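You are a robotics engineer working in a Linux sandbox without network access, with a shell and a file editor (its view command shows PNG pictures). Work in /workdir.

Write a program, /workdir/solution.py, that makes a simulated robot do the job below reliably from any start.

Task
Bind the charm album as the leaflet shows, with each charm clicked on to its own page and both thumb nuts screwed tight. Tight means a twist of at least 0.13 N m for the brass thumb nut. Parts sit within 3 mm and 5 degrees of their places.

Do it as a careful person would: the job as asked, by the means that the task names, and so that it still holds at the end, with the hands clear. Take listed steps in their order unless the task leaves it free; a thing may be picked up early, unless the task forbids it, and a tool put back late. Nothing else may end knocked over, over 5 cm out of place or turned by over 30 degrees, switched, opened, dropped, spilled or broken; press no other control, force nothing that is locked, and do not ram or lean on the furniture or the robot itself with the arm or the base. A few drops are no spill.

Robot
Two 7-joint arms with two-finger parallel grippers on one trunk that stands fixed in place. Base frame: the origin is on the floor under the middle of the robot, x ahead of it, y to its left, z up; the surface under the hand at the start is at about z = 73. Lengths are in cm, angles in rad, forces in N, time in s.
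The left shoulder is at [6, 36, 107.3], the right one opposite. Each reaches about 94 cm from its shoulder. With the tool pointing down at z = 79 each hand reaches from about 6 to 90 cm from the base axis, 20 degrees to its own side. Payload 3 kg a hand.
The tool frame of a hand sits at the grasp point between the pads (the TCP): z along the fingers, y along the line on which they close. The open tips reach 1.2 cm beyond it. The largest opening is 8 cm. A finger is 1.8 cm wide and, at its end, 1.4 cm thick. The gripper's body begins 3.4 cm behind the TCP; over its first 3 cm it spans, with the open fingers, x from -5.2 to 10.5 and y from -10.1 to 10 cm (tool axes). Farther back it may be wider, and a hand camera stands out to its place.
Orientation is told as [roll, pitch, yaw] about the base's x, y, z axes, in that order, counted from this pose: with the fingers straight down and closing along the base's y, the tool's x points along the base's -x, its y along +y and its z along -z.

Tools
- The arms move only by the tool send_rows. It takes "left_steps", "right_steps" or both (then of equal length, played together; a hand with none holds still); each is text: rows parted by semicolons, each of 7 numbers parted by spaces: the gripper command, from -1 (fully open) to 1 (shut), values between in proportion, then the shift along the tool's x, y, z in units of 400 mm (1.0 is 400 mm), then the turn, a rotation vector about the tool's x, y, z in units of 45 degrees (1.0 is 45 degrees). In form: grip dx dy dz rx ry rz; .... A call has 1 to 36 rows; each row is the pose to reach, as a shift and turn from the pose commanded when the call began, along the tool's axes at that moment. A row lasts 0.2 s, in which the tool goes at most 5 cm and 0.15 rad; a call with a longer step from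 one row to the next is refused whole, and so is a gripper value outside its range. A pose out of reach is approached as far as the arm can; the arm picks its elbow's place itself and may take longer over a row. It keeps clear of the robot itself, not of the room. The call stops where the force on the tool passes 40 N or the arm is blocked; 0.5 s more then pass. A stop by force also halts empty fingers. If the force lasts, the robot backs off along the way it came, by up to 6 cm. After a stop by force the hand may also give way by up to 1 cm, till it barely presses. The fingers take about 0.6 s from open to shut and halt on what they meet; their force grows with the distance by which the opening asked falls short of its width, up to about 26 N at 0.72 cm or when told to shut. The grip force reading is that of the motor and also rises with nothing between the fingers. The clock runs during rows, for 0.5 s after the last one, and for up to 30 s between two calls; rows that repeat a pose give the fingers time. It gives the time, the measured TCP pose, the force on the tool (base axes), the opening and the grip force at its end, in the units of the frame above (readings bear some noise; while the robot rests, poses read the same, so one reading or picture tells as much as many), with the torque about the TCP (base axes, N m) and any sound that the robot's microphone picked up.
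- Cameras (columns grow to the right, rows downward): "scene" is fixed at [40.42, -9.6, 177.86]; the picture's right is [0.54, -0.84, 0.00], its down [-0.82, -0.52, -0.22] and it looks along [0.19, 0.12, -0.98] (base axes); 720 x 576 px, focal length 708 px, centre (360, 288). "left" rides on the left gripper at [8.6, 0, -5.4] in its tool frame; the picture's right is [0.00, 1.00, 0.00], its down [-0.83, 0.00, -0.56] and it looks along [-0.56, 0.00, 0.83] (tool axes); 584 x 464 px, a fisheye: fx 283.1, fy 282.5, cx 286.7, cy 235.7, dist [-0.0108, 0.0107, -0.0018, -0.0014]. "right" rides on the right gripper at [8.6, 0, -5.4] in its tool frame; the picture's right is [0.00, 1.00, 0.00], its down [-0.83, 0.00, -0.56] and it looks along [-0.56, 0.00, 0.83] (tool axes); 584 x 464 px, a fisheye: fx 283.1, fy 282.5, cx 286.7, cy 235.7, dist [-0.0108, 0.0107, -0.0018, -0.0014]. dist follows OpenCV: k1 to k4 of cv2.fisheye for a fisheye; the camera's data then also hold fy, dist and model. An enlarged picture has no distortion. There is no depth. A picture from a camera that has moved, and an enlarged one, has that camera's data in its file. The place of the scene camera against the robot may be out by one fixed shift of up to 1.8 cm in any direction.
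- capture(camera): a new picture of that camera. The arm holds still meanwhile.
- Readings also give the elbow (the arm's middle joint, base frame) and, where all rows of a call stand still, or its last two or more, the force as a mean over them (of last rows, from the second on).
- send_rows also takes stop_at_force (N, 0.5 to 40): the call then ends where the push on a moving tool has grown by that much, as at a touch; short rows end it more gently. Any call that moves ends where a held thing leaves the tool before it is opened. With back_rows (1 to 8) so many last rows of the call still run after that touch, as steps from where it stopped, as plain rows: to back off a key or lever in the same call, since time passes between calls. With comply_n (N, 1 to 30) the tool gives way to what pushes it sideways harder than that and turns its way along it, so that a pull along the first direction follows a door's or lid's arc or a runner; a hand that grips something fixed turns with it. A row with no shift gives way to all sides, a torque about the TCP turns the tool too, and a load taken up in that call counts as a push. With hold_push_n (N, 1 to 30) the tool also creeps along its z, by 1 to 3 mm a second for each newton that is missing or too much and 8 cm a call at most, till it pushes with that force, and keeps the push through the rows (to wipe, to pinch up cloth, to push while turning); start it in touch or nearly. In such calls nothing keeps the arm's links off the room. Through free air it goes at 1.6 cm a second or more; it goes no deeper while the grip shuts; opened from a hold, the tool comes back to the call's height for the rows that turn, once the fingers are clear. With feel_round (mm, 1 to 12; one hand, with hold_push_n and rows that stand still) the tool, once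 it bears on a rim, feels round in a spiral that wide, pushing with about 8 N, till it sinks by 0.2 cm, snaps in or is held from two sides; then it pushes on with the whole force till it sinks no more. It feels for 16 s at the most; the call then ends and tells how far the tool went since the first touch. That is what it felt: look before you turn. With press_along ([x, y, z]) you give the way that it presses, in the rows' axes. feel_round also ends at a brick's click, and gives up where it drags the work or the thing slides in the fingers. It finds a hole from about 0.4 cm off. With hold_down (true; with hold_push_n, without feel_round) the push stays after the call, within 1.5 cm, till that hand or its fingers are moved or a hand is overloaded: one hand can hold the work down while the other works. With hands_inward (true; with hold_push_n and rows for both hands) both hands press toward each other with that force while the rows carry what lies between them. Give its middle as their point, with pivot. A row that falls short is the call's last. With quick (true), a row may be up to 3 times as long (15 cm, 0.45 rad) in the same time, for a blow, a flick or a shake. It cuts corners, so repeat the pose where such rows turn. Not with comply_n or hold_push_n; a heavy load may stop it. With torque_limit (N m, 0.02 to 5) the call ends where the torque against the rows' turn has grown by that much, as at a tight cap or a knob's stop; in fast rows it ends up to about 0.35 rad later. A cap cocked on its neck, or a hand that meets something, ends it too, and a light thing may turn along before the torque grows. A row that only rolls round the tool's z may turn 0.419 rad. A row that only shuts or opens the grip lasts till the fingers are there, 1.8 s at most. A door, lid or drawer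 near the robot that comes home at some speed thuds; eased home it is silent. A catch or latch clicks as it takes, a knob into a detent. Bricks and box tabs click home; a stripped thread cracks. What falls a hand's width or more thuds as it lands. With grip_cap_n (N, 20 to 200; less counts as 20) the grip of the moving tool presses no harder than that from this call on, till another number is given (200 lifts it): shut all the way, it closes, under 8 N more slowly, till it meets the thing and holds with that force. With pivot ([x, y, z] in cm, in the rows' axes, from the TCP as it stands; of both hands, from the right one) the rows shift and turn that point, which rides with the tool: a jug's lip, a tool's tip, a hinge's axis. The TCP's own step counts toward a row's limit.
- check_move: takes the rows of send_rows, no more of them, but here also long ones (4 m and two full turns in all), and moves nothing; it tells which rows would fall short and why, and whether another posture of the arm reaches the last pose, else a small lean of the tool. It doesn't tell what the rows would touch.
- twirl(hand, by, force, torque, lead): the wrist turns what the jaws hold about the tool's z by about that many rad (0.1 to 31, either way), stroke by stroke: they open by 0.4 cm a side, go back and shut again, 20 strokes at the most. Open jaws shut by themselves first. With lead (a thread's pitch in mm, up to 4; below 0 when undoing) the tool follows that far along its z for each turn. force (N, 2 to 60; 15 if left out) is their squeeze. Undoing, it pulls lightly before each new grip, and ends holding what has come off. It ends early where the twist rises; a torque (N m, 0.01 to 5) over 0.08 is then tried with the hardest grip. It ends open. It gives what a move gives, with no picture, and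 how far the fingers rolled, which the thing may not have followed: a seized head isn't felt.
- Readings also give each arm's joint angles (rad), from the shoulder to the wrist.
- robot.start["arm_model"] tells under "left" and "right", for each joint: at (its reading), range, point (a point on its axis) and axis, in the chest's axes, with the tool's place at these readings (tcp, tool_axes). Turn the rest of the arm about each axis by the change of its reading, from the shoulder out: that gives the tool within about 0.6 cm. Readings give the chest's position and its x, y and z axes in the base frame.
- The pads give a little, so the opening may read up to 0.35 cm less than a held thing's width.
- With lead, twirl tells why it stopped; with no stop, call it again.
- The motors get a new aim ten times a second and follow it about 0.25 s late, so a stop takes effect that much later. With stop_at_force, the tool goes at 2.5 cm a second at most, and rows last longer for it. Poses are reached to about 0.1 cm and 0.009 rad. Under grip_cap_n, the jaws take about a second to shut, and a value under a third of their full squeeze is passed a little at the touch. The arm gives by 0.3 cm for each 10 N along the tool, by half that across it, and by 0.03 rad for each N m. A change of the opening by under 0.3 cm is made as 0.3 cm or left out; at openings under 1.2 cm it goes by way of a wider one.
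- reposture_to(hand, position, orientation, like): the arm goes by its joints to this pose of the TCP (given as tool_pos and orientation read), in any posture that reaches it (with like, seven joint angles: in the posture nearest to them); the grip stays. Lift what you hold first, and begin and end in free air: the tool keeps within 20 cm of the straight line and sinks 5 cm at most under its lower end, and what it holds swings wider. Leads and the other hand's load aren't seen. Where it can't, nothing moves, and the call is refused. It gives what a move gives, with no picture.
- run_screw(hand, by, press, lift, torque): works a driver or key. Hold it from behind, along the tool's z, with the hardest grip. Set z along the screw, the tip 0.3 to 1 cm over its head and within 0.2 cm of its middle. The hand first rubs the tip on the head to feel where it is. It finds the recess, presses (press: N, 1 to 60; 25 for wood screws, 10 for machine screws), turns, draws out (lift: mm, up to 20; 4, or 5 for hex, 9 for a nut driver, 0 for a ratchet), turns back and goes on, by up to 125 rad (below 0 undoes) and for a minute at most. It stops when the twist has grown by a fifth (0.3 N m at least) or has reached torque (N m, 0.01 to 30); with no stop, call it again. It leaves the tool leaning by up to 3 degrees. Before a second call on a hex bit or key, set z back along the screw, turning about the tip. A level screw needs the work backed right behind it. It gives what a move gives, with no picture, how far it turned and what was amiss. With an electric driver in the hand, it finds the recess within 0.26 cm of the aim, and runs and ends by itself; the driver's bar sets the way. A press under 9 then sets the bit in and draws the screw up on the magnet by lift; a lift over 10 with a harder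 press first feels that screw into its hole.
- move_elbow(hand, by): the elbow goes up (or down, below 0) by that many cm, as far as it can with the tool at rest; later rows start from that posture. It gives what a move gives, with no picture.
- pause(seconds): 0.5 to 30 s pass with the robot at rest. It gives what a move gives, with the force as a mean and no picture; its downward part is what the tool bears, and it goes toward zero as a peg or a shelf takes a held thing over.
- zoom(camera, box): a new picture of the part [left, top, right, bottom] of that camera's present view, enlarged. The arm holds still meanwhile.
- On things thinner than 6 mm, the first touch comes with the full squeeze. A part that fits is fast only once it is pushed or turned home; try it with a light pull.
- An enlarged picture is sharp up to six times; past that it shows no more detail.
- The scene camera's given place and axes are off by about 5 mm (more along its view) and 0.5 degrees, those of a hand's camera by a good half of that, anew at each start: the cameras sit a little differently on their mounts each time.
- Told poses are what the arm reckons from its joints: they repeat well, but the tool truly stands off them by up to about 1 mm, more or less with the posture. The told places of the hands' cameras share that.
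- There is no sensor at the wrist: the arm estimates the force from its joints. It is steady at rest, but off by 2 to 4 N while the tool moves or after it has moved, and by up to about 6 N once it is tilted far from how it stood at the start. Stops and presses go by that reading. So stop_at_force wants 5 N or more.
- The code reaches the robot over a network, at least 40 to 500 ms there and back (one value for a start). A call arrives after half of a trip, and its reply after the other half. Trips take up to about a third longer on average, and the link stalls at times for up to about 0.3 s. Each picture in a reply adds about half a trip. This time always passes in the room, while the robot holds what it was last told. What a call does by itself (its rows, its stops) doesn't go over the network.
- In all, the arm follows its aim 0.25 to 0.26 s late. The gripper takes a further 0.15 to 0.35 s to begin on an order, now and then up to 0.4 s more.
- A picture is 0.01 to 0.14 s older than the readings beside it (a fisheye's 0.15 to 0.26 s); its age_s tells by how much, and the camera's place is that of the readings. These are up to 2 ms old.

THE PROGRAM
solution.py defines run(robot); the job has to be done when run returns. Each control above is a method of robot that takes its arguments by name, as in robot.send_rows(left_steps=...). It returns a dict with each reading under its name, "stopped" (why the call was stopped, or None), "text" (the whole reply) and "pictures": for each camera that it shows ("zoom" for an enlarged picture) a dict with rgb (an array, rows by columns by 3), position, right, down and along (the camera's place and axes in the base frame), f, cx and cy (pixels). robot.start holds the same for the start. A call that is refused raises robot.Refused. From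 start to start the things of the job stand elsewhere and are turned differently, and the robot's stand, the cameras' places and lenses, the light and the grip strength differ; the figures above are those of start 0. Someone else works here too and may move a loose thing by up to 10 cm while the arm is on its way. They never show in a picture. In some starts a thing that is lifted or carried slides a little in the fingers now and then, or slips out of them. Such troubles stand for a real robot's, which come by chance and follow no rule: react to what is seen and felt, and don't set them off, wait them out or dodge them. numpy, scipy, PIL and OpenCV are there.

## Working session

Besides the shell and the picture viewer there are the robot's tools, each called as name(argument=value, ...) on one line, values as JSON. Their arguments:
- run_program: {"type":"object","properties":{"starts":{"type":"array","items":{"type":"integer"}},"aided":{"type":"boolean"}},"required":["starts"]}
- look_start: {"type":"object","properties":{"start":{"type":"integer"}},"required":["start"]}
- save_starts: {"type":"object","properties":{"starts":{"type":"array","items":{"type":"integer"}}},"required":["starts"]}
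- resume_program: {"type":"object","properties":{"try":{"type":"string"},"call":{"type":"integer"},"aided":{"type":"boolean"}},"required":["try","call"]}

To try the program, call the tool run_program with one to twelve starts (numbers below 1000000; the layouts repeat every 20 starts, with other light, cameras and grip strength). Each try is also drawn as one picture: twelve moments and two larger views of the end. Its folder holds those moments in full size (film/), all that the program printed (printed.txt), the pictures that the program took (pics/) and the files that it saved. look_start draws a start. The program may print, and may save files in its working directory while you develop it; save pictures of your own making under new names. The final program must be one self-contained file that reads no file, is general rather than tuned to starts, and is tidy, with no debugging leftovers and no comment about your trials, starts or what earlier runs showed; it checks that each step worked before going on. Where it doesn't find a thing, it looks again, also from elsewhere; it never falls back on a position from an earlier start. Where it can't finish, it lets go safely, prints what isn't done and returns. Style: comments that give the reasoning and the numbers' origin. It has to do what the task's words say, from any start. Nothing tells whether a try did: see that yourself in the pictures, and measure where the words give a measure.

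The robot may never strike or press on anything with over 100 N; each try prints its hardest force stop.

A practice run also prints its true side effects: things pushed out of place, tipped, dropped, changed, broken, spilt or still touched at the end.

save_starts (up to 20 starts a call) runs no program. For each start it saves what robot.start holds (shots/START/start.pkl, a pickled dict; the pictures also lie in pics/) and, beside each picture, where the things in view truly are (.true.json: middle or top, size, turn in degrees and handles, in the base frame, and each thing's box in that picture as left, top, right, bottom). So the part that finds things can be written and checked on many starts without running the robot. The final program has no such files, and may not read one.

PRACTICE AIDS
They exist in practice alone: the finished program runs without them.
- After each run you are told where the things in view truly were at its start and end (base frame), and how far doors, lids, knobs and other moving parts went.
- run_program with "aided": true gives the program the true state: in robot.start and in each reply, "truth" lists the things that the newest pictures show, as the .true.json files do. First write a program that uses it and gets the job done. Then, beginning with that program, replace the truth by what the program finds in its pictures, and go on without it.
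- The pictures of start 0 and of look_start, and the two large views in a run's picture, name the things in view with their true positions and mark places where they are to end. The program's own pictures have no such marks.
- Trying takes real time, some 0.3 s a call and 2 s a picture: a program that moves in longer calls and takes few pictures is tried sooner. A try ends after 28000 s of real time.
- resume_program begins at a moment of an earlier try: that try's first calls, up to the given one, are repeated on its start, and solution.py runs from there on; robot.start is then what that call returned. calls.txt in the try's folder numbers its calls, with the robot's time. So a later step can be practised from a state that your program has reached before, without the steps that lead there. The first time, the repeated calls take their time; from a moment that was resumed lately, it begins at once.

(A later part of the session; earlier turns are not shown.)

```bash
cd /workdir && cat src/s5*.py src/s6*.py
```

```text
# --------------------------------------------------------------------------- choosing grasps

# tool: the pose at which the jaws shut; width: the part between them; spare: the room on each side before;
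# load: the part's pose in the tool's frame once the jaws have squared it up.
Grasp = namedtuple("Grasp", "cost hand tool width spare load")
LEANS = (0, 10, -10, 20, -20, 30, -30, 40, -40)
# Places (x, z) on the pad at which the middle of a part's wall may lie. The pad spans 1.8 by 1.7 cm.
BITES = grid(span(0.6, 0.2), [0], np.arange(0.35, 1.11, 0.05))
# Opening of each jaw on letting go.
RELEASE = 0.3


def is_flat(frame):
    return tilt(frame) < 4


def upright(frame):
    return frame if frame[2, 2] >= 0 else frame @ turn("x", 180)


def leant(yaw, lean, roll=0):
    """The tool turned by yaw, its closing line sloped by roll, and leant about that line."""
    return turn("z", yaw) @ DOWN @ turn("x", roll) @ turn("y", lean)


def strain(hand, tool):
    """The cost of a pose near the end of the arm's reach or the wrist's range, where it is least exact."""
    return max(0.0, hand.stretch(tool) - 66) / 2 + (hand.wrist(tool)[1] / 130) ** 4


def best_bite(part, terrain, turned, pinch):
    """Sets the turned tool on a pinch (a frame whose x runs through both walls) as deep as there is room."""
    shape, rotation, middle = part.shape, turned[:3, :3], pinch[:3, 3]
    half = (apply(inv(pinch), part.solid())[:, 0]).max()
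    width = 2 * np.abs((part.solid() - middle) @ rotation[:, 1]).max()
    walls = BITES + np.array([[1], [-1]])[:, None] * (half * pinch[:3, 0] @ rotation) * (1, 0, 1)
    fits = ((np.abs(walls[..., 0]) < 0.65) & (np.abs(walls[..., 2] - 0.35) < 0.76)).all(0)
    costs = 4 * norm(walls - (0, 0, 0.35), axis=2).max(0) + 2 * np.abs(BITES[:, 0])
    places = middle - BITES @ rotation.T
    usual = middle - 0.8 * rotation[:, 2]
    fits &= places[:, 2] > usual[2] + terrain.body_lift(pose(usual, rotation))
    if is_flat(part.frame):
        # On the album the tips have to stay over what the part is put on; beside a page there is room.
        lowest = places[:, 2] + (finger_skin(width) @ rotation[2]).min()
        under = {PAGE: -0.55 - 3 * abs(rotation[2, 1]), STRIP: 0.08, NUT: 0.24}.get(shape, 0.14)
        fits &= lowest > middle[2] - shape.thick / 2 + under
    options = []
    for spare, price in ((0.7, 0.0), (0.4, 1.0), (0.2, 3.0)):
        sunk = terrain.sunk(places[fits][:, None] + finger_skin(width, spare) @ rotation.T, terrain.tight)
        options += [(cost + price, place, spare) for cost, place, depth in zip(costs[fits], places[fits], sunk)
                    if depth < (-0.03 if shape is PAGE else -0.08)]
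        if options:
            break
    if not options:
        return None
    cost, place, spare = min(options, key=lambda option: option[0])
    tool = pose(place, rotation)
    held = inv(tool) @ pinch
    # The jaws square a part up unless it lies so askew that they meet it beyond its diagonal.
    askew = np.cross(held[:3, 0], (0, np.sign(held[1, 0]), 0))
    if norm(askew) < shape.thick / (2 * half):
        held = twist(np.r_[held[:3, 3], askew]) @ pose(rotation=held[:3, :3])
    return Grasp(cost, None, tool, width, spare, held @ inv(pinch) @ part.frame)


def grasps(part, hands, terrain):
    """The ways to take a part that touch nothing else, cheapest first."""
    found = []
    for number, (angle, offset) in enumerate(part.shape.pinches):
        pinch = part.frame @ turn("z", angle) @ pose((0, offset, 0))
        slope = np.degrees(np.arcsin(pinch[2, 0]))
        # The hand is 20 cm wide and stands 4.6 cm over its tips, so it can follow a slope up to 18 degrees.
        follow = np.clip(slope, -18, 18)
        if abs(slope - follow) > 18 * (part.shape is STRIP and number > 0):
            continue
        # A strip or a page is best held by its first pinch, which runs through both holes: then a
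        # push of the posts can't pivot it between the pads.
        price = abs(slope) / 5 + (3 + abs(offset) / 2 if number and len(part.shape.holes) > 1 else 0)
        # Rolled a little, a hand that takes a page gains room from the leaflet.
        rolls = (0, 5, -5) if part.shape is PAGE and not number else [0]
        for side, lean, roll in grid((1, -1), LEANS[:-2] if part.shape is PAGE else LEANS, rolls):
            turned = leant(heading(pinch) + 90 * side, lean, follow * side + roll)
            near = pose(pinch[:3, 3]) @ turned @ pose((0, 0, -0.8))
            able = [hand for hand in hands if hand.reaches(near)]
            grasp = able and terrain.body_lift(near) < 0.6 and best_bite(part, terrain, turned, pinch)
            # A page that rises toward the hand's camera would blind it.
            blind = grasp and grasp.load[0, 3] > 2 and grasp.load[2, 3] < -0.5
            if grasp and not blind and terrain.lift(grasp.tool, grasp.width, grasp.spare) < 0:
                again = sum(np.less(apart(grasp.tool, tool), (1.5, 25)).all() for tool in part.failed)
                cost = grasp.cost + price + (lean / 20) ** 2 + abs(roll) + 4 * again
                found += [grasp._replace(cost=cost + strain(hand, grasp.tool), hand=hand) for hand in able]
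    return sorted(found, key=lambda grasp: grasp.cost)


def entry(part):
    """How high over its seat a part is when it first meets the posts or the pin."""
    return PIN_HEIGHT if part.page else POST_HEIGHT - part.seat[2, 3] + part.shape.thick / 2


def placing(part, hand, load, width, seat, terrain):
    """The best way to bring a held part to its seat, or None.

    Gives the cost, the tool's pose with the part on the seat, and how far over that the hand has to let
    go because its body would meet the posts. Once past their ledge, a strip or a page slides down by
    itself; a charm or a nut has to be brought all the way.
    """
    shape = part.shape
    most = np.clip(entry(part) - LEDGE - 0.4, 0.65, 2.2) if len(shape.holes) > 1 else 0.0
    if shape is NUT and (tilt(load) > 3 or norm(load[:2, 3]) > 0.2):
        return None
    if shape is PAGE and abs(apply(inv(load), (0, 0, 0.4))[0] - SPINE_X) > 1.2:
        return None
    # Seen edge on by the hand's camera, under 14 degrees at its 10 cm, a part can't be measured.
    if abs((inv(load) @ hand.mount)[2, 3]) < 2.5:
        return None
    options = []
    for spin in np.arange(0, 360, shape.period or 15):
        # Strips, charms and nuts are alike on both faces.
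        tool = seat @ turn("z", spin) @ inv(load if load[2, 2] < 0 or shape is PAGE else load @ turn("x", 180))
        if tool[2, 2] > -0.7 or abs(tool[2, 1]) > 0.15 or not hand.reaches(tool):
            continue
        short = max(0.0, terrain.lift(tool, width, RELEASE))
        if short <= most:
            turning = apart(hand.tool, tool)[1] / 60 if hand.part else 0.0
            options.append((strain(hand, tool) + short + terrain.crowding(tool) + turning, tool, short))
    return min(options, key=lambda option: option[0], default=None)


def levelling(load):
    """The best lean at which to let a held part go over the board, and its tilt then.

    Beyond 24 degrees one way the hand's camera would meet the board, beyond 40 the other way its back.
    """
    options = [(lean, tilt(leant(0, lean) @ load)) for lean in range(-24, 41, 2)]
    return min(options, key=lambda option: option[1] + option[0] ** 2 / 200)


def direct_plans(part, seat, terrain, options):
    """Those of the grasps from which the part can go straight to its seat, with the cost of that added."""
    best = np.inf
    for grasp in options:
        if grasp.cost > best:
            break
        way = placing(part, grasp.hand, grasp.load, grasp.width, seat, terrain)
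        if way:
            best = min(best, grasp.cost + way[0])
            yield grasp._replace(cost=grasp.cost + way[0])


def plans(part, hands, seat, terrain):
    """Grasps for a part, best first. One after which it has to be laid down and taken anew costs 8 more."""
    options = grasps(part, hands, terrain)
    found = list(direct_plans(part, seat, terrain, options[:60]))
    for grasp in options[:40]:
        if found and grasp.cost + 8 > min(other.cost for other in found):
            break
        # From 35 degrees even a nut, the tallest part, still falls on to its face.
        left = levelling(grasp.load)[1]
        if left < 35:
            found.append(grasp._replace(cost=grasp.cost + 8 + left / 10 + (20 if part.shape is PAGE else 0)))
    return sorted(found, key=lambda grasp: grasp.cost)


def way_out(part, grasp, bench):
    """The sideways shift that a part needs before it can rise, as when it lies under a page's corner."""
    terrain = bench.terrain(without=[part])
    roofs = Terrain(bench.board, [page.solid() for page in bench.loose() if page.shape is PAGE and page is not part])
    top = at_height(part.solid()[:, :2], part.solid()[:, 2].max())
    for shift in at_height(np.vstack([(0, 0)] + [polar(far, np.arange(0, 360, 30)) for far in (0.4, 0.8, 1.3, 2)])):
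        if roofs.sunk(top + shift, roofs.tight) < 0 and terrain.lift(pose(shift) @ grasp.tool, grasp.width) < 0:
            return shift
    return np.zeros(3)


def resting_places(part, hand, bench):
    """Where the hand can lay its part on the board with room for the fingers all round, nearest first.

    Each is the tool's pose on letting go, and the part's pose once it has fallen flat.
    """
    terrain, shape = bench.terrain(), part.shape
    places = apply(bench.board, grid(span(36, 2), np.arange(-14, 8, 1.5), [BOARD_Z]))
    room = grid(*[np.linspace(-half, half, int(4 * half)) for half in shape.box()[:2] + 2.2], [0.1 - shape.thick / 2])
    lean = levelling(hand.load)[0]
    options = []
    for yaw in range(0, 360, 30):
        held = leant(yaw, lean) @ hand.load
        fallen = turn("z", heading(held))
        # The part's lowest corner comes to 0.1 cm over the board.
        height = 0.1 - (shape.solid @ held[2, :3]).min()
        around = places[:, None] + UP * shape.thick / 2 + apply(fallen, room)
        for place in places[terrain.sunk(around, terrain.tight) < 0]:
            tool = pose(place + UP * height - held[:3, 3]) @ leant(yaw, lean)
            cost = norm(place - hand.tool[:3, 3]) / 20 + norm(place - bench.board[:3, 3]) / 10 + strain(hand, tool)
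            options.append((cost + apart(tool, hand.tool)[1] / 90, tool, pose(place + UP * shape.thick / 2) @ fallen))
    for _, tool, frame in sorted(options, key=lambda option: option[0]):
        lift = terrain.lift(tool, hand.width, RELEASE) + 0.1
        if lift < 0.9 and hand.reaches(tool) and bench.bears(shape, frame):
            yield raised(tool, max(0.0, lift)), frame


def shoves(part, hands, bench):
    """Ways to push a part with the shut fingertips till it lies flat and free, best first.

    Each is the hand, the tool's poses at the start and the end, and the place that the part is pushed to.
    """
    terrain, solid, middle = bench.terrain(without=[part]), part.solid(), part.frame[:3, 3]
    low = max(solid[:, 2].min(), bench.board[2, 3] + TABLE_Z)
    # It can slide over what it rests on now, as the board's edge, and down from there; never up.
    outline = at_height(solid[:, :2], max(low, *map(bench.floor, solid)) + 0.2)
    ring = at_height(polar(part.shape.radius + 2, np.arange(0, 360, 15)))

    def barred(points):
        cells = terrain.cells(points)
        return np.mean(terrain.heights[cells[:, 0], cells[:, 1]] > points[:, 2])

    options = []
    for angle, far in grid(np.arange(0, 360, 22.5), (2, 3.5, 5.5)):
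        way = at_height(polar(1, [angle]))[0]
        end = np.r_[(middle + far * way)[:2], bench.floor(middle + far * way) + 0.2]
        # The table may end 6 cm from the board.
        inside = apply(inv(bench.board), end)[:2]
        if (end[2] > low + 0.6 or (inside < BOARD_LOW - 3.5).any() or (inside > BOARD_HIGH + 3.5).any()
                or barred(at_height(solid[:, :2] + far * way[:2], end[2]))
                or any(barred(outline + gone * way) > barred(outline) for gone in np.arange(0.5, far, 0.5))):
            continue
        along, aside = (solid - middle) @ way, np.abs((solid - middle) @ np.cross(UP, way))
        # The shut fingers' end measures 1.8 by 2.8 cm; it pushes best with its wide side.
        for yaw, front, half in ((0, 0.9, 1.4), (180, 0.9, 1.4), (90, 1.4, 0.9), (270, 1.4, 0.9)):
            start = tool_pose(np.r_[(middle + (along.min() - front - 0.4) * way)[:2], low + TIP], angle + yaw)
            lane = along[aside < half].min() - along.min() + 0.4 + far
            lift = max(terrain.lift(pose(gone * way) @ start, SHUT) for gone in np.linspace(0, lane, 6))
            start = raised(start, max(lift + 0.15, np.ptp(solid[:, 2]) - 0.7))
            stop = pose(lane * way) @ start
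            bite = solid[(aside < half) & (along < 0.3), 2].max() - (start[2, 3] - TIP)
            # Pushed squarely on a wall a part goes straight; one that stands falls, where across it would roll.
            askew = along[aside < half].min() - along.min() + abs(np.cross(way, part.frame[:3, 2])[2])
            cost = far / 4 + 8 * barred(end + ring) + 3 * askew + front - 2 * bite
            options += [(cost + strain(hand, start), hand, start, stop, end) for hand in hands
                        if bite > 0.25 and hand.reaches(start) and hand.reaches(stop)]
    return [option[1:] for option in sorted(options, key=lambda option: option[0])]


# --------------------------------------------------------------------------- finding things

def outline(corners, frame):
    ends = apply(frame, at_height(corners))
    return list(zip(ends, np.roll(ends, -1, 0)))


# The board's rim with the back cover and the pages on their rails; a page that is gone does little harm.
BOARD_EDGES = Lines(outline(block(BOARD_LOW, BOARD_HIGH)[[0, 1, 3, 2]], pose(UP * BOARD_Z))
                    + outline(PAGE.corners, np.eye(4))
                    + [edge for rails in RAILS.values() for edge in outline(PAGE.corners, raised(rails, 0.15))], 1.0)
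# The leaflet's foot and sides, and the printed lines between its panels.
LEAFLET_EDGES = Lines(apply(turn("x", LEAFLET_SLOPE), np.array(
    [((-21.2, y, 0), (21.2, y, 0)) for y in (0, 0.7, 9.4)]
    + [((x, 0, 0), (x, 18, 0)) for x in (-21.2, -20.2, -12.1, -4.0, 8.1, 20.3, 21.2)])), 0.6)


def coloured(view, colour, greys):
    """A mask of the picture's places that have that colour."""
    tones = view.tones(greys)
    mask = np.zeros(tones[0].shape, bool)
    for ranges in COLOURS[colour]:
        mask |= np.all([(tone >= low) & (tone <= high)
                        for tone, low, high in zip(tones, ranges[::2], ranges[1::2])], 0)
    if colour == "white":
        # The table is nearly as light, so white has to stand out from any longer patch or band through it.
        size = int(5 * view.scale(greys.mean(0))) | 1
        ground = np.max([cv2.morphologyEx(tones[2], cv2.MORPH_OPEN, line.astype(np.uint8)) for line in
                         (np.ones((1, size)), np.ones((size, 1)), np.eye(size), np.eye(size)[::-1])], 0)
        mask &= tones[2] - ground > 0.15
    return mask.astype(np.float32)


def colour_map(views, colour, places, greys, known=()):
    """Which of the places (rows x columns x 3) some view shows in that colour, apart from known solids."""
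    result = np.zeros(places.shape[:2], np.float32)
    for view in views:
        mask = coloured(view, colour, greys)
        for solid in known:
            hull = cv2.convexHull(np.clip(view.project(solid), -3000, 3000).astype(np.int32))
            cv2.fillConvexPoly(mask, hull, 0)
            cv2.polylines(mask, [hull], True, 0, 1 + int(0.5 * view.scale(solid.mean(0))))
        spots = view.project(places)
        seen = cv2.remap(mask, spots.astype(np.float32), None, cv2.INTER_LINEAR, borderValue=0)
        result = np.maximum(result, seen)
    return result


def sheet(xs, ys, z):
    return grid(xs, ys, [z]).reshape(len(xs), len(ys), 3)


def find_board(views, table):
    """The board's pose to a centimetre or so, from the pattern of its four bright pages; or None."""
    cell = 0.5
    places = sheet(np.arange(15, 115, cell), np.arange(-75, 75, cell), table - TABLE_Z + RAILS_Z + PAGE.thick)
    greys = places[::8, ::8].reshape(-1, 3)
    maps = {colour: cv2.blur(colour_map(views, colour, places, greys), (25, 12))
            for colour in ("blue", "yellow", "green", "pink")}
    best = (0.0, None)
    for yaw in span(30, 1) - 90:
        total = sum(np.roll(maps[colour], -np.rint(apply(turn("z", yaw), RAILS[colour][:3, 3])[:2] / cell).astype(int),
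                            (0, 1)) for colour in maps)
        at = np.unravel_index(total.argmax(), total.shape)
        if total[at] > best[0]:
            best = total[at], pose((*(places[at][:2] - (cell / 2, 0)), table - TABLE_Z)) @ turn("z", yaw)
    # A whole page counts about 0.8, so this asks for more than two of them.
    return best[1] if best[0] > 1.8 else None


def fit_board(views, board):
    frames = [raised(board, z) @ turn("z", yaw) for z, yaw in grid(span(0.3, 0.3), span(2, 0.5))]
    frame, share = locate(BOARD_EDGES, views, frames, grid(span(1.6, 0.2), span(1.6, 0.2), [0]),
                          LEVEL * (1, 1, 5, 0.01, 0.01, 1), 0.2, 2)
    return frame if share > 0.5 else None


def fit_leaflet(views, board):
    frames = [board @ pose((x, y, LEAFLET_Z)) @ turn("z", yaw)
              for x, y, yaw in grid(span(12, 4), BOARD_HIGH[1] + np.array([2, 6]), span(10, 1))]
    frame, share = locate(LEAFLET_EDGES, views, frames, grid(span(2, 0.25), span(2, 0.25), [0]),
                          LEVEL * (1, 1, 0.1, 0.01, 0.01, 1), 0.25, 10)
    return frame if share > 0.45 else None


def fit_loose(bench, part, views, place, reach, close=False):
    """Fits a part within reach (cm) of a place: lying flat on the board or the table, or else any way up.

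    Gives its pose, the share of its edge that fits, the share of its face that has its colour, and
    whether it is the flat fit.
    """
    shape = part.shape
    around = place + shape.radius * np.vstack([np.eye(3), -np.eye(3)])
    views = sorted((view for view in views if view.shows(around).mean() > 0.6),
                   key=lambda view: norm(view.camera[:2, 3] - place[:2]))[:2]
    if not views:
        return None, 0.0, 0.0, False
    masks = [coloured(view, part.colour, bench.greys()) for view in views]

    def fill(frame):
        face = apply(frame, shape.solid * (0.75, 0.75, 0.5))
        return np.mean([sample(mask, view.project(face)[None]).mean() for mask, view in zip(masks, views)])

    frames = spins(shape, pose((*place[:2], bench.floor(place) + shape.thick / 2)))
    flat, flat_share = locate(shape, views, frames, grid(span(reach, 0.12), span(reach, 0.12), [0]), LEVEL, 0.12)
    borne = bench.bears(shape, flat)
    flat = levelled(flat, bench.floor(flat[:3, 3]) + shape.thick / 2)
    if not borne or flat_share < (0.8 if close else 0.7):
        step = 0.15 if close and shape is not PAGE else 0.2
        shifts = grid(span(reach, step), span(reach, step), span(1.0, 1.5 * step))
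        # Seen edge on, a rim is easily taken for the board's edge, so the colour has a say too.
        frame, share = locate(shape, views, any_way_up(shape, place, 2.5 * step), shifts, LOOSE, step, 8,
                              bonus=lambda frame: 0.6 * fill(frame))
        for _ in range(2 * close):
            frame, share = max((frame, share), refine(shape, views, frame, LOOSE, (0.3, 0.25) + REACHES),
                               key=lambda fit: fit[1])
        if not borne or share > flat_share + 0.05:
            return frame, share, fill(frame), False
    return flat, flat_share, fill(flat), True


def fit_seated(part, seat, views):
    """Fits a part on or over its seat. Gives its pose and the share of its edge that fits.

    A strip or a page may hang on the posts, a page then with its far end down.
    """
    shape = part.shape
    frames = [seat @ turn("z", yaw) for yaw in (span(2, 1) if shape is PAGE else [0])]
    if len(shape.holes) > 1:
        holes = pose((shape.holes[0, 0], 0, 0))
        frames += [raised(seat, height) @ holes @ turn("y", droop) @ inv(holes)
                   for height in np.arange(0.2, entry(part) + 0.3, 0.2)
                   for droop in (np.arange(0, min(7 * height, 20) + 1, 1.5) if shape is PAGE else [0])]
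    return locate(shape, views, frames, grid(span(0.3, 0.1), span(0.3, 0.1), [0]),
                  np.array([0.15, 0.15, 0.15, 0.03, 0.03, 0.2]), guess=seat)


def find_parts(bench, views, height=None):
    """Looks for the lost parts, first by colour, then by shape.

    Pages and the album, whose print has the parts' colours, are left out, unless a height (in the
    board's frame) is given at which to look on top of things.
    """
    cell = 0.2
    xs = np.arange(BOARD_LOW[0] - 8, BOARD_HIGH[0] + 12, cell)
    ys = np.arange(BOARD_LOW[1] - 6, BOARD_HIGH[1] + 10, cell)
    places = apply(bench.board, sheet(xs, ys, BOARD_Z + 0.4 if height is None else height))
    for colour in dict.fromkeys(part.colour for part in bench.parts):
        lost = sorted((part for part in bench.parts if part.colour == colour and part.frame is None and not part.held),
                      key=lambda part: part.last is None)
        if not lost:
            continue
        known = [part.solid() for part in bench.parts if part.frame is not None
                 and (height is None or part.colour == colour and not part.bound)]
        known += [np.vstack(bench.leaflet_solids()[::20])] + (bench.jig_solids() if height is None else [])
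        seen = colour_map(views, colour, places, bench.greys(), known)
        kinds = {part.shape: part for part in lost}
        radius = max(shape.radius for shape in kinds)
        fits = []
        for _ in range(len(lost) + 3):
            cover = cv2.blur(seen, (25, 25) if PAGE in kinds else (7, 7))
            at = np.unravel_index(cover.argmax(), cover.shape)
            if cover[at] < 0.25 or sum(fit[0] > 1.1 for fit in fits) >= len(lost):
                break
            # The middle of the patch round that peak is the first guess of the part's middle.
            away = norm(places - places[at], axis=2)
            place = np.average(places.reshape(-1, 3), 0, (seen * (away < 1.3 * radius)).ravel())
            frame, share, fill, flat, shape = max(((*fit_loose(bench, part, views, place, 0.8 + radius / 4), shape)
                                                   for shape, part in kinds.items()), key=lambda fit: fit[1] + 0.1 * fit[3])
            if share > 0.5 and fill > 0.3 and not any(part.bound and apart(part.frame, frame)[0] < 0.7
                                                      for part in bench.parts):
                doubted = any(norm(frame[:3, 3] - place) < 2 for place in bench.doubted)
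                fits.append((share + 0.1 * flat + 0.2 * fill - 0.4 * doubted, frame, flat, shape))
                seen[(np.abs(apply(inv(frame), places)) < shape.box() + (0.8, 0.8, 2.0)).all(2)] = 0
            seen[away < 1.2] = 0
        for score, frame, flat, shape in sorted(fits, key=lambda fit: -fit[0]):
            part = next((part for part in lost if part.shape is shape and part.frame is None), None)
            if part and all(other.frame is None or apart(other.frame, frame)[0] > 1.4 for other in lost):
                part.frame, part.rough = upright(frame), not flat
                debug("found", part.name, score, apply(inv(bench.board), frame[:3, 3]), tilt(frame), flat)
```

```bash
cd /workdir && cat src/s7*.py
```

```text
# --------------------------------------------------------------------------- moving and looking

class Arms:
    """The two hands over the bench. One works at a time; the other waits at its own side."""

    def __init__(self, robot):
        self.hands = [Hand(robot, "left"), Hand(robot, "right")]
        self.bench = Bench()

    def nearest(self, tool):
        """The hand for that pose: the one at work while it reaches, else the nearer."""
        return min(self.hands, key=lambda hand: (not hand.reaches(tool), hand.stretch(tool) - 10 * hand.is_out()))

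    def clearance(self, hand, tool, terrain):
        gaps = hand.gap, hand.gap if hand.part else hand.opening
        lift = terrain.lift(tool, min(gaps), abs(gaps[1] - gaps[0]) / 2)
        if hand.part:
            lift = max(lift, terrain.sunk(apply(tool @ hand.load, hand.part.shape.solid), terrain.wide))
        return -lift

    def rise(self, hand, least=0.0, **options):
        """Goes straight up, by least cm or more, till the hand and its load are clear of everything."""
        height = max(least, 1.6 - self.clearance(hand, hand.tool, self.bench.terrain()))
        if height > 0 or options:
            hand.move(raised(hand.tool, height), step=1.5, **options)

    def travel(self, hand, goal):
        """Goes up, across and down, 1.5 cm over everything and no higher, so what slips out falls little."""
        for other in self.hands:
            if other is not hand and goal is not hand.home and other.is_out():
                self.travel(other, other.home)
        terrain = self.bench.terrain()
        stops = [hand.tool] + hand.way([goal], 3.5, 0.135)
        fine = [hand.tool] + hand.way(stops[1:], 0.9, 0.04)
        needs = np.array([tool[2, 3] + max(0.0, 1.5 - self.clearance(hand, tool, terrain)) for tool in fine])
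        reach = len(fine) // (len(stops) - 1) + 1
        for i, at in enumerate(np.linspace(0, len(fine) - 1, len(stops)).round().astype(int)):
            near = slice(max(0, at - reach), at + reach + 1)
            low = [need for need, tool in zip(needs[near], fine[near]) if need > tool[2, 3]]
            stops[i] = raised(stops[i], max(low + [stops[i][2, 3]]) - stops[i][2, 3])
        # The arm cuts corners, so it dwells at the top of a climb and of a descent.
        first = [stops[0]] * 2 if stops[0][2, 3] > hand.tool[2, 3] + 0.1 else []
        last = [stops[-1], goal] if stops[-1][2, 3] > goal[2, 3] + 0.1 else []
        # A picture is a quarter second old, so the arm also rests a little at its goal.
        stopped = hand.move(*first, *stops[1:], *last, goal, goal)
        hand.check_grip()
        if stopped:
            raise Trouble(f"the {hand.side} arm was stopped on its way: {stopped}")
        if np.greater(apart(hand.tool, goal), (0.7, 3)).any():
            hand.beyond.append(goal)
            raise Trouble(f"the {hand.side} arm fell short of its goal")

    def vantages(self, hand, points, stance):
        """Poses of the tool, turned as in stance, from which its camera sees the points; with their costs."""
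        middle = (points.max(0) + points.min(0)) / 2
        for offset in grid(span(10, 2), span(10, 2), (11, 14, 18, 24)):
            tool = pose(middle + offset - stance[:3, :3] @ hand.mount[:3, 3], stance[:3, :3])
            camera = tool @ hand.mount
            if -offset @ camera[:3, 2] > 0.67 * norm(offset) and hand.reaches(tool):
                # Some 20 degrees off the vertical a picture shows heights and still pins the place well.
                slant = np.degrees(np.arctan2(norm(offset[:2]), offset[2]))
                aside = np.degrees(np.arccos(-offset @ camera[:3, 2] / norm(offset)))
                view = View(hand.lens, camera, self.bench.screens() + hand.screens(tool))
                hidden = 1 - view.shows(points, 20).mean()
                yield 20 * hidden + abs(slant - 20) / 10 + aside / 30 + offset[2] / 4, tool

    def look(self, hand, points, margin):
        view = hand.look(points, margin)
        view.screens += self.bench.screens()
        return view

    def looks(self, hand, points, stance, count, margin=0.8, needed=True):
        """Pictures of the points from count places some way apart, the tool turned as in stance if it can be."""
        terrain = self.bench.terrain()
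        views, used, options = [], [], []
        for yaw in (0, 90, -90, 180):
            options += self.vantages(hand, points, turn("z", yaw) @ stance)
            while len(views) < count:
                options.sort(key=lambda option: option[0] + norm((option[1] - hand.tool)[:3, 3]) / 20)
                tool = next((tool for cost, tool in options if (cost < 16 or yaw == 180)
                             and all(norm(((tool - other) @ hand.mount)[:2, 3]) > 5 for other in used)
                             and self.clearance(hand, tool, terrain) > 1.5), None)
                if tool is None:
                    break
                used.append(tool)
                self.travel(hand, tool)
                views.append(self.look(hand, points, margin))
            if views:
                break
        if needed and not views:
            raise Trouble(f"the {hand.side} hand finds no place to look from")
        return views

    def overview(self, x, y, hand=None):
        """A picture some 40 cm square round that place on the board, from 38 cm up; with its hand and pose."""
        tool = tool_pose(apply(self.bench.board, (x, y - 4, 32.3)), heading(self.bench.board) + 90)
        hand = hand or self.nearest(tool)
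        self.travel(hand, tool)
        # This part of the fisheye's picture lies between straight down and the fingers.
        return hand.picture([147, 0, 427, 280]), hand, hand.tool

    # ----- the first survey

    def calibrate(self, hand, page):
        """Finds the true place of a hand's camera, which is told only to about half a centimetre."""
        shots = []
        for offset in ((0, 0, 11), (-6, 5, 11), (-6, -5, 14)):
            self.travel(hand, tool_pose(page.frame[:3, 3] + offset))
            shots.append((hand.look(page.solid(), 1.8), hand.tool))
        pads = pad_edges(hand.gap)
        sides = [View(hand.look(apply(hand.tool, (0, side * 4.6, 0.2)), 2.0).picture, hand.mount) for side in (1, -1)]
        shift, share = locate(pads, sides, [pose(p) for p in grid(*[span(1.2, 0.4)] * 3)],
                              grid(*[span(0.25, 0.05)] * 3), np.array([1, 1, 1, 0.01, 0.01, 0.01]), 0.05, 4)
        mount = inv(shift) @ hand.mount
        for view, tool in shots:
            view.camera = tool @ mount
        frames = [raised(page.frame, z) @ turn("z", yaw) for z, yaw in grid(span(0.8, 0.4), span(3, 1))]
        lying, _ = locate(PAGE, [view for view, _ in shots], frames, grid(span(1.8, 0.1), span(1.8, 0.1), [0]),
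                          LEVEL * (1, 1, 5, 1, 1, 1))
        mount, lying, fit = fit_mount(mount, pads, [(view, np.eye(4)) for view in sides],
                                      levelled(lying, lying[2, 3]), shots)
        debug("calibrated", hand.side, share, fit, lying[:3, 3], untwist(inv(hand.mount) @ mount))
        if min(share, fit) < 0.7:
            return False
        hand.mount, page.frame = mount, lying
        return True

    def set_board(self, board):
        self.bench.board = self.bench.album = board
        for page in self.bench.pages:
            page.frame = board @ RAILS[page.colour]

    def spot_board(self):
        """Finds the board roughly in both fisheyes' whole pictures, taken from well over the leaflet's top."""
        for ahead in (54, 44, 64):
            for hand in self.hands:
                hand.move(tool_pose((ahead, 24 * hand.sign, TABLE_HEIGHT + 37)), step=3.5)
            board = find_board([hand.picture() for hand in self.hands], TABLE_HEIGHT)
            if board is not None:
                return board
        raise Trouble("the board with the pages can't be found")

    def survey(self):
        """Calibrates both cameras, and finds the board, the leaflet and the loose parts."""
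        bench = self.bench
        self.set_board(self.spot_board())
        shots, heights = [], []
        for hand in self.hands:
            shots += [self.overview(-x * hand.sign, -2, hand) for x in (11, 33)]
            # A black page's edges hardly show against their own shadow, so it is no good for this.
            near = sorted((page for page in bench.pages if page.colour != "black"),
                          key=lambda page: norm(page.frame[:3, 3] - hand.shoulder))[:2]
            page = next((page for page in near * 2 if self.calibrate(hand, page)), None)
            if page is None:
                raise Trouble(f"the {hand.side} camera can't be calibrated")
            heights.append(page.frame[2, 3] - RAILS[page.colour][2, 3])
        for view, hand, tool in shots:
            view.camera = tool @ hand.mount
        views = [view for view, _, _ in shots]
        board = fit_board(views, levelled(bench.board, np.mean(heights)))
        if board is None:
            views += [self.overview(x, -6)[0] for x in (22, 0, -22)]
            board = fit_board(views, levelled(bench.board, np.mean(heights)))
        if board is None:
            raise Trouble("the board's edges can't be made out")
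        self.set_board(levelled(board, np.mean(heights)))
        bench.leaflet = fit_leaflet(views, bench.board)
        debug("board", bench.board[:3, 3], heading(bench.board), bench.leaflet is not None)
        find_parts(bench, views)
        if any(part.frame is None for part in bench.parts):
            find_parts(bench, [self.overview(x, 2)[0] for x in (38, 20, 0, -20, -38)])

    # ----- single parts

    def inspect(self, part):
        """Takes a close look at a part that may lie askew. Says whether it is there."""
        place, stance = part.frame[:3, 3], turn("z", heading(self.bench.board) + 90) @ DOWN
        hand = self.nearest(pose(place + 8 * UP) @ stance)
        views = self.looks(hand, part.solid(), stance, 2, margin=2.2, needed=False)
        frame, share, fill, _ = fit_loose(self.bench, part, views, place, 1.8, close=True)
        debug("inspected", part.name, share, fill, tilt(frame) if share else 0, view=views, shape=part.shape, frame=frame)
        if share < 0.45 or fill < 0.2:
            self.bench.doubted.append(place)
            part.lose(place)
            return False
        part.frame, part.rough = upright(frame), False
        return True

    def seek(self, part):
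        """Looks for a lost part: round its last place, then all over; on the board, the pages and the album."""
        rounds = [[(x, y) for x in xs] for xs, y in (((-33, -11, 11, 33), -2), ((42, 22, 0, -22, -42), -7),
                                                     ((-27, -5, 5, 27), 3))]
        if part.last is not None:
            x, y, _ = apply(inv(self.bench.board), part.last)
            rounds.insert(0, [(x + aside, np.clip(y, -7, 3)) for aside in (-7, 7)])
        for places in rounds:
            views = [self.overview(*place)[0] for place in places]
            debug("seek", part.name, view=views)
            for height in (None, RAILS_Z + 0.7, self.bench.stack() + 0.6):
                find_parts(self.bench, views, height)
                if part.frame is not None and self.inspect(part):
                    return
        raise Trouble(f"the {part.name} can't be found")

    def sight(self, hand, part):
        """Measures a part anew from where the hand is, as someone may have moved it. Says whether it could."""
        view, shape = self.look(hand, part.solid(), 1.2), part.shape
        frames = [part.frame @ turn("z", yaw) for yaw in span(4, 1 if shape is PAGE else 4)]
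        doubt = LEVEL * (1, 1, 0.4, 1, 1, 1) if is_flat(part.frame) else np.repeat([0.15, 0.1], 3)
        frame, share = locate(shape, [view], frames, grid(span(0.6, 0.1), span(0.6, 0.1), [0]), doubt, guess=part.frame)
        debug("sight", part.name, share, (frame - part.frame)[:3, 3], view=view, shape=shape, frame=frame)
        seen = share > 0.6 and view.shows(part.solid()).mean() > 0.5
        if seen:
            part.frame = frame
        return seen

    def weigh_up(self, hand):
        """Measures how the held part sits between the pads, as it may have turned or slid there."""
        shape = hand.part.shape
        view = hand.look(apply(hand.tool @ hand.load, shape.solid), 1.0)
        view.screens.pop()
        load, share = held_fit(shape, view, hand.tool, hand.load)
        debug("held", hand.part.name, share, load[:3, 3], change(hand.load, load), hand.gap, tool=hand.tool, load=hand.load, view=view, shape=shape, frame=hand.tool @ load)
        if share > 0.5:
            hand.load = load
        return share > 0.5

    def find_seat(self, hand, stance):
        """Measures what the held part goes on to: the back cover has play in its jig, and a page on the posts."""
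        bench, page = self.bench, hand.part.page
        album = levelled(bench.album, bench.board[2, 3])
        if page:
            shape, expected, doubt = PAGE, levelled(page.frame, (album @ page.seat)[2, 3]), LEVEL * (1, 1, 1, 4, 4, 1)
            points = apply(expected, PAGE.solid[PAGE.solid[:, 0] > -2])
        else:
            feet = [foot for foot in PAGE.holes[:2]
                    if not any(nut.bound and np.allclose(nut.seat[:2, 3], foot) for nut in bench.nuts)]
            shape, expected = Posts(feet, bench.stack()), album
            doubt = LEVEL * (1, 1, 1, 1, 1, 1 if len(feet) > 1 else 0.01)
            heights = np.linspace(max(bench.stack(), 2.5), POST_HEIGHT, 5)
            points = apply(album, np.vstack([at_height(feet, height) for height in heights]))
        views = self.looks(hand, points, stance, 2)
        spine = pose((SPINE_X, 0, 0))
        frames = [expected @ spine @ turn("z", yaw) @ inv(spine) for yaw in span(3, 1.5)]
        frame, share = locate(shape, views, frames, grid(span(0.5, 0.05), span(0.5, 0.05), span(0.15, 0.05)),
                              doubt, 0.05, guess=expected)
        debug("seat", share, change(expected @ spine, frame @ spine), view=views, shape=shape, frame=frame)
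        if share < 0.45:
            raise Trouble(f"the place for the {hand.part.name} can't be made out")
        if page:
            page.frame = frame
        else:
            bench.album = frame
```

```bash
cd /workdir && cat src/s8*.py
```

```text
# --------------------------------------------------------------------------- the job

# Six ways round, each followed by its opposite, so that the loose back cover is not walked to one side.
AROUND = at_height(polar(1, (0, 180, 60, 240, 120, 300)))
# The posts' pitch as measured, in cm, and the twist for the nuts: a third over the 0.13 N m asked.
PITCH, TWIST = 0.075, 0.175
TRIES = 12


class Job(Arms):
    """Takes the parts one by one and binds them."""

    upset = False

    # ----- taking and laying down

    def plan(self, part):
        return plans(part, self.hands, self.bench.seat(part), self.bench.terrain(without=[part]))

    def choose(self, parts):
        """Of parts that are alike: the one in hand or mislaid, else one that the album will wall in, or an easy one."""
        def cost(part):
            if part.held or part.last is not None and part.frame is None:
                return -100.0
            if part.frame is None:
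                return 200.0
            ease = next((grasp.cost for grasp in self.plan(part)), 100.0)
            haste = 30 * (part.last is not None) + 15 * self.is_walled_in(part, len(LEAVES))
            return ease + min(12.0, apart(part.frame, self.bench.album)[0]) - haste

        loose = [part for part in parts if not part.bound]
        return loose[0] if len(loose) == 1 else min(loose, key=cost)

    def approach(self, part):
        """Brings a hand over a part, checks that it lies as thought, and gives the grasp for it."""
        for _ in range(5):
            options = self.plan(part)
            if not options or len(part.failed) > 2:
                self.make_room(part)
                continue
            grasp, planned = options[0], part.frame
            grasp.hand.opening = min(OPEN, grasp.width + 2 * grasp.spare)
            self.travel(grasp.hand, raised(grasp.tool, 3.5))
            sighted = self.sight(grasp.hand, part)
            if not (sighted or self.inspect(part)):
                self.seek(part)
            part.frame = alike(part.shape, part.frame, planned)
            if np.less(apart(planned, part.frame), (0.4, 6)).all():
                grasp = grasp._replace(tool=part.frame @ inv(planned) @ grasp.tool)
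                if not sighted:
                    self.travel(grasp.hand, raised(grasp.tool, 3.5))
                return grasp
        raise Trouble(f"the {part.name} can't be measured well enough")

    def take(self, part):
        """Picks a part up, and gives the hand that holds it."""
        for hand in self.hands:
            if hand.part:
                self.lay_down(hand)
        if part.frame is None or part.rough and not self.inspect(part):
            self.seek(part)
        grasp = self.approach(part)
        hand, aside = grasp.hand, pose(way_out(part, grasp, self.bench))
        debug("grasp", part.name, hand.side, grasp.cost, grasp.width, grasp.spare, hand.wrist(grasp.tool), tilt(grasp.tool), grasp.load[:3, 3], aside[:3, 3])
        hand.move(raised(grasp.tool, 1.3), step=1.2)
        hand.touch(grasp.tool, step=0.45)
        if hand.tool[2, 3] > grasp.tool[2, 3] + 0.25:
            part.failed.append(grasp.tool)
            for other in self.bench.loose():
                other.rough |= norm((other.frame - part.frame)[:2, 3]) < other.shape.radius + part.shape.radius + 2
            raise Trouble(f"the fingers met something beside the {part.name}")
        hand.part, hand.load, hand.width = part, grasp.load, grasp.width
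        part.frame, part.held, part.balked = None, True, 0
        hand.move(aside @ hand.tool, aside @ raised(hand.tool, 2.5), step=1.0, grip=SHUT)
        if not hand.holds():
            part.failed.append(grasp.tool)
        hand.check_grip()
        self.weigh_up(hand)
        return hand

    def let_go(self, hand, frame):
        part, hand.part = hand.part, None
        part.frame, part.held = frame, False
        self.rise(hand, grip=min(OPEN, max(hand.width, hand.gap) + 2 * RELEASE))

    def lay_down(self, hand):
        """Lays the held part on a free spot of the board, if it can on one from which it goes straight on."""
        part, bench = hand.part, self.bench
        options = list(islice(resting_places(part, hand, bench), 0, 60, 5))
        if not options:
            raise Trouble(f"there is no room to lay the {part.name} down")
        now, later = bench.terrain(), bench.terrain(more=[bench.stack_solid(len(LEAVES))])

        def serves(option):
            lying = copy(part)
            lying.frame = option[1]
            return any(direct_plans(lying, bench.seat(part), now, grasps(lying, self.hands, later)[:30]))

        tool, frame = next(filter(serves, options), options[0])
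        debug("lay down", part.name, apply(inv(bench.board), frame[:3, 3]), tilt(tool @ hand.load))
        self.travel(hand, raised(tool, 1.5))
        hand.touch(tool, step=0.45)
        part.rough, part.last = not (is_flat(hand.tool @ hand.load) and hand.holds()), frame[:3, 3]
        self.let_go(hand, frame)

    def shove(self, part, hand, start, stop, end):
        """Pushes a part along with the shut fingertips, and finds it again."""
        debug("shove", part.name, hand.side, apply(inv(self.bench.board), [start[:3, 3], stop[:3, 3]]), hand.wrist(start))
        hand.opening = SHUT
        self.travel(hand, raised(start, 2.5))
        hand.touch(start, stop, step=0.45)
        part.lose(end)
        self.rise(hand, 1.0)
        self.seek(part)

    def make_room(self, part):
        """For a part that no hand gets at: pushes it into the open, or moves the neighbour that bars the way."""
        bench = self.bench
        part.failed.clear()
        options = shoves(part, self.hands, bench)
        if options:
            # Each time another way is tried.
            part.shoved += 1
            return self.shove(part, *options[5 * (part.shoved - 1) % len(options)])
        others = sorted((other for other in bench.loose() if other is not part),
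                        key=lambda other: (other.shape is PAGE, apart(other.frame, part.frame)[0]))
        for other in others:
            if (apart(other.frame, part.frame)[0] < 12 and self.plan(other)
                    and grasps(part, self.hands, bench.terrain(without=[part, other]))):
                return self.lay_down(self.take(other))
        # It may be no part at all but a piece of the leaflet, so the search starts afresh.
        bench.doubted.append(part.frame[:3, 3])
        part.lose(None)
        raise Trouble(f"no hand can get at the {part.name}")

    def is_walled_in(self, part, level):
        """Whether no hand could get at a part, or at a nut upright, once the album has that many leaves."""
        if part.frame is None or apart(part.frame, self.bench.album)[0] > 16:
            return False
        terrain = self.bench.terrain([part] + self.bench.pages[:level], [self.bench.stack_solid(level)])
        return not any(part.shape is not NUT or is_flat(grasp.tool) for grasp in grasps(part, self.hands, terrain))

    def regain(self):
        """After a mishap: lifts the hands clear, and notes what has left the jaws or sits wrongly in them."""
        for hand in self.hands:
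            place = hand.part and (hand.tool @ hand.load)[:3, 3]
            self.rise(hand, 2.0 if hand.reply["stopped"] else 0.0)
            if hand.part and not hand.holds():
                hand.move(raised(hand.tool, 1.0))
                if hand.gap < 0.2:
                    hand.part.lose(place)
                    hand.part = None
                elif not hand.holds():
                    hand.width = hand.gap
                    self.lay_down(hand)

    def persist(self, step, *arguments, tries=None):
        """Tries a step till it has worked, and gathers up after each mishap."""
        for _ in range(tries or TRIES):
            try:
                if self.upset:
                    self.regain()
                    self.upset = False
                return step(*arguments)
            except Trouble as trouble:
                print(f"Trying again: {trouble}.")
                last, self.upset = trouble, True
        raise last

    # ----- putting parts on the album

    def way_in(self, hand):
        """The tool's pose with the held part on its seat, and how far over that it has to stop."""
        bench, part = self.bench, hand.part
        way = placing(part, hand, hand.load, hand.width, bench.seat(part), bench.terrain())
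        if way is None or part.balked > 2:
            self.lay_down(hand)
            raise Trouble(f"the {part.name} has to be taken anew to go on the album")
        return way[1:]

    def peck(self, hand, tool, end, enough):
        """Lowers the held part to end cm over its seat; it counts as on once it is under enough.

        Where it lands on a tip, it lifts and tries round about, 0.15 cm aside, which is what the pointed
        tips forgive. Where it catches on the ledge, it is rocked to and fro under a light push.
        """
        def height():
            hand.check_grip()
            return hand.tool[2, 3] - tool[2, 3]

        level = entry(hand.part)
        for aim in [tool] + [pose(0.15 * way) @ tool for way in AROUND]:
            above = raised(aim, level + 0.25)
            hand.touch(raised(hand.tool, max(0.0, level + 0.25 - height())), above, above, raised(aim, end))
            debug("peck", (aim - tool)[:2, 3], (hand.tool - aim)[:2, 3], height(), level, end, hand.reply[hand.side + "_wrist_force"])
            if height() < max(enough, level - 0.5):
                break
        # The arm gives 0.05 cm for each newton, so these depths push with 4 to 10 N.
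        for sway, depth in ((0.2, 0.2), (0.3, 0.35), (0.3, 0.5)):
            if enough <= height() < level - 0.5:
                low = raised(aim, height() - depth)
                hand.move(low, *[pose(sway * way) @ low for way in AROUND], low, step=0.25, stop_at_force=25)
                debug("rock", sway, (hand.tool - low)[:3, 3], height(), hand.reply["stopped"] and hand.reply["stopped"][:20], hand.reply[hand.side + "_wrist_force"])
                hand.touch(raised(aim, end))
                debug("rocked", height())
        if height() >= enough:
            raise Trouble(f"the {hand.part.name} doesn't go on")

    def set_on(self, hand):
        """Brings the held part down over its posts or its pin."""
        part = hand.part
        part.balked += 1
        self.find_seat(hand, self.way_in(hand)[0])
        self.travel(hand, raised(self.way_in(hand)[0], entry(part) + 1.0))
        self.weigh_up(hand)
        tool, short = self.way_in(hand)
        if np.greater(apart(hand.tool, raised(tool, entry(part) + 1.0)), (0.5, 4)).any():
            self.travel(hand, raised(tool, entry(part) + 1.0))
        if len(part.shape.holes) > 1:
            self.peck(hand, tool, short + 0.05, short + 0.3)
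        else:
            self.peck(hand, tool, -0.4, entry(part) / 2)
        # The hand may also have come down because the part gave way between the pads.
        self.weigh_up(hand)
        seat, frame = raised(self.bench.seat(part), short), hand.tool @ hand.load
        if apart(seat, frame)[0] > 0.6 or tilt(frame) > 7:
            raise Trouble(f"the {part.name} has shifted in the fingers")

    def is_seated(self, hand, part):
        """Looks at a part's seat. If it isn't well on it, notes where it is instead, or that it is lost."""
        seat = self.bench.seat(part)
        hole = pose((part.shape.holes[0, 0], 0, 0))
        for count in (1, 2):
            views = self.looks(hand, apply(seat, part.shape.solid), hand.tool, count, margin=1.5)
            frame, share = fit_seated(part, seat, views)
            debug("seated", part.name, share, change(seat @ hole, frame @ hole), view=views, shape=part.shape, frame=frame)
            if share > 0.5 and apart(seat @ hole, frame @ hole)[0] < 0.45 and twisted(part.shape, seat, frame) < 4.5:
                part.frame = frame
                return True
        if share > 0.5:
            part.frame = frame
        else:
            part.lose(seat[:3, 3])
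        return False

    def tap_down(self, hand, part):
        """Presses with the shut fingertips between the posts on a strip or a page that hangs there."""
        seat, terrain = self.bench.seat(part), self.bench.terrain(without=[part])
        top = apply(seat, (part.shape.holes[0, 0], 0, part.shape.thick / 2))
        tools = [tool_pose(top + UP * TIP, heading(seat) + side) for side in (90, -90)]
        tool = min(tools, key=lambda tool: (not hand.reaches(tool), strain(hand, tool)))
        hand.opening = SHUT
        self.travel(hand, raised(tool, entry(part) + 0.5))
        hand.touch(raised(tool, max(0.0, terrain.body_lift(tool))), step=0.45)
        self.rise(hand)

    def thread(self, parts):
        """Puts a strip or a page over both posts."""
        part = self.choose(parts)
        hand = next((hand for hand in self.hands if hand.part is part), None)
        # One that slipped out over the posts may have slid down them.
        fell = part.frame is None and not hand and part.last is not None
        if fell and norm((part.last - self.bench.seat(part)[:3, 3])[:2]) < 1.5:
            hand = self.nearest(tool_pose(part.last))
        else:
            hand = hand or self.take(part)
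            self.set_on(hand)
            self.let_go(hand, self.bench.seat(part))
        for _ in range(3):
            if self.is_seated(hand, part):
                part.bound = True
                return
            if part.frame is None:
                self.seek(part)
                break
            self.tap_down(hand, part)
        raise Trouble(f"the {part.name} isn't down on the album")

    def click(self, charm):
        """Presses a charm on to its page's pin till it snaps; the charm under that page bears the push."""
        hand = next((hand for hand in self.hands if hand.part is charm), None) or self.take(charm)
        hand.sounds.clear()
        self.set_on(hand)
        # It snaps at 12 to 22 N. The arm passes a stop by some 4 N, and must stay under the 40 N at
        # which it backs off by itself and would pull the charm off again.
        for push in (19, 27):
            if "snap" not in hand.sounds:
                stopped = hand.move(raised(hand.tool, -push / 14), step=0.15, stop_at_force=push)
                debug("push", push, stopped, hand.sounds, (hand.tool @ hand.load - self.bench.seat(charm))[:3, 3], hand.reply[hand.side + "_wrist_force"])
                if not stopped:
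                    hand.move(raised(hand.tool, push / 14 - 0.25), step=0.5)
        if "snap" not in hand.sounds:
            raise Trouble(f"the {charm.name} doesn't click")
        self.let_go(hand, self.bench.seat(charm))
        charm.bound = self.is_seated(hand, charm) or charm.frame is not None
        if "pop" in hand.sounds or not charm.bound:
            charm.bound = False
            raise Trouble(f"the {charm.name} has come off again")

    def screw(self, nuts):
        """Sets a nut on its post and turns it down tight."""
        nut = self.choose(nuts)
        hand = next((hand for hand in self.hands if hand.part is nut), None) or self.take(nut)
        self.set_on(hand)
        seat, start, turned = self.bench.seat(nut), hand.tool, 0.0
        depth = seat[2, 3] - self.bench.album[2, 3] - STACK - NUT.thick / 2
        over = start[2, 3] - (start @ hand.load)[2, 3]
        hand.part, nut.held, nut.frame = None, False, seat
        for _ in range(5):
            stopped = hand.note(hand.ask("twirl", hand=hand.side, by=20, force=15, torque=TWIST, lead=10 * PITCH))
            hand.opening = hand.gap
            turned += hand.reply["fingers rolled"]
            debug("twirl", stopped, turned, (hand.tool - seat)[:3, 3], over, hand.gap, hand.reply["text"], view=hand.look(apply(seat, (0, 0, -0.3)), 2.0), tool=hand.tool)
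            if stopped:
                break
            sunk = min(depth, turned * PITCH / (2 * np.pi))
            hand.touch(pose(seat[:3, 3] + UP * (over - sunk), hand.tool[:3, :3]))
        nut.frame = raised(seat, -depth)
        self.rise(hand)
        views = self.looks(hand, nut.solid(), hand.tool, 2, margin=1.2)
        frame, share = locate(NUT, views, [raised(nut.frame, z) for z in np.arange(-0.2, 1.0, 0.1)],
                              grid(span(0.3, 0.1), span(0.3, 0.1), [0]), LEVEL * (1, 1, 3, 10, 10, 1))
        debug("nut", share, change(nut.frame, frame), view=views, shape=NUT, frame=frame)
        nut.bound = True

    # ----- the whole

    def move_aside(self, part):
        if part.held or part.frame is None or apart(part.frame, self.bench.album)[0] < 16:
            self.lay_down(next((hand for hand in self.hands if hand.part is part), None) or self.take(part))

    def bind_album(self):
        bench = self.bench
        self.survey()
        for part in sorted((part for part in bench.loose() if part.rough), key=lambda part: part.frame[1, 3]):
            self.persist(self.inspect, part)
        for level, part in [*enumerate(bench.charms, 1), *((len(LEAVES), part) for part in bench.nuts + bench.strips)]:
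            # Such a strip is simply used first. If a part can't be moved now, it may be once others are gone.
            if self.is_walled_in(part, level) and not (part.shape is STRIP and self.plan(part)):
                with suppress(Trouble):
                    self.persist(self.move_aside, part, tries=3)
        for level, (page, charm) in enumerate(zip(bench.pages, bench.charms)):
            debug("leaf", level, job=self)
            for strip in bench.strips:
                strip.seat = strip.seat if strip.bound else strip_seat(level)
            self.persist(self.thread, bench.strips)
            self.persist(self.thread, [page])
            self.persist(self.click, charm)
        for foot in PAGE.holes[:2]:
            debug("nut", foot, job=self)
            for nut in bench.nuts:
                nut.seat = nut.seat if nut.bound else nut_seat(foot)
            self.persist(self.screw, bench.nuts)

    def clear_hands(self):
        """Lays down what a hand still holds, and takes both hands away from the work."""
        for hand in self.hands:
            if hand.part:
                self.lay_down(hand)
            if hand.is_out():
                self.travel(hand, hand.home)


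def run(robot):
    job = Job(robot)
    try:
        job.bind_album()
    except Trouble as trouble:
        print(f"Giving up: {trouble}.")
    if job.bench.board is not None:
        try:
            job.persist(job.clear_hands)
        except Trouble as trouble:
            print(f"The hands are not clear: {trouble}.")
    left = [part.name for part in job.bench.parts if not part.bound]
    print("Not done: " + ", ".join(left) + "." if left else "The album is bound and both nuts are tight.")
```

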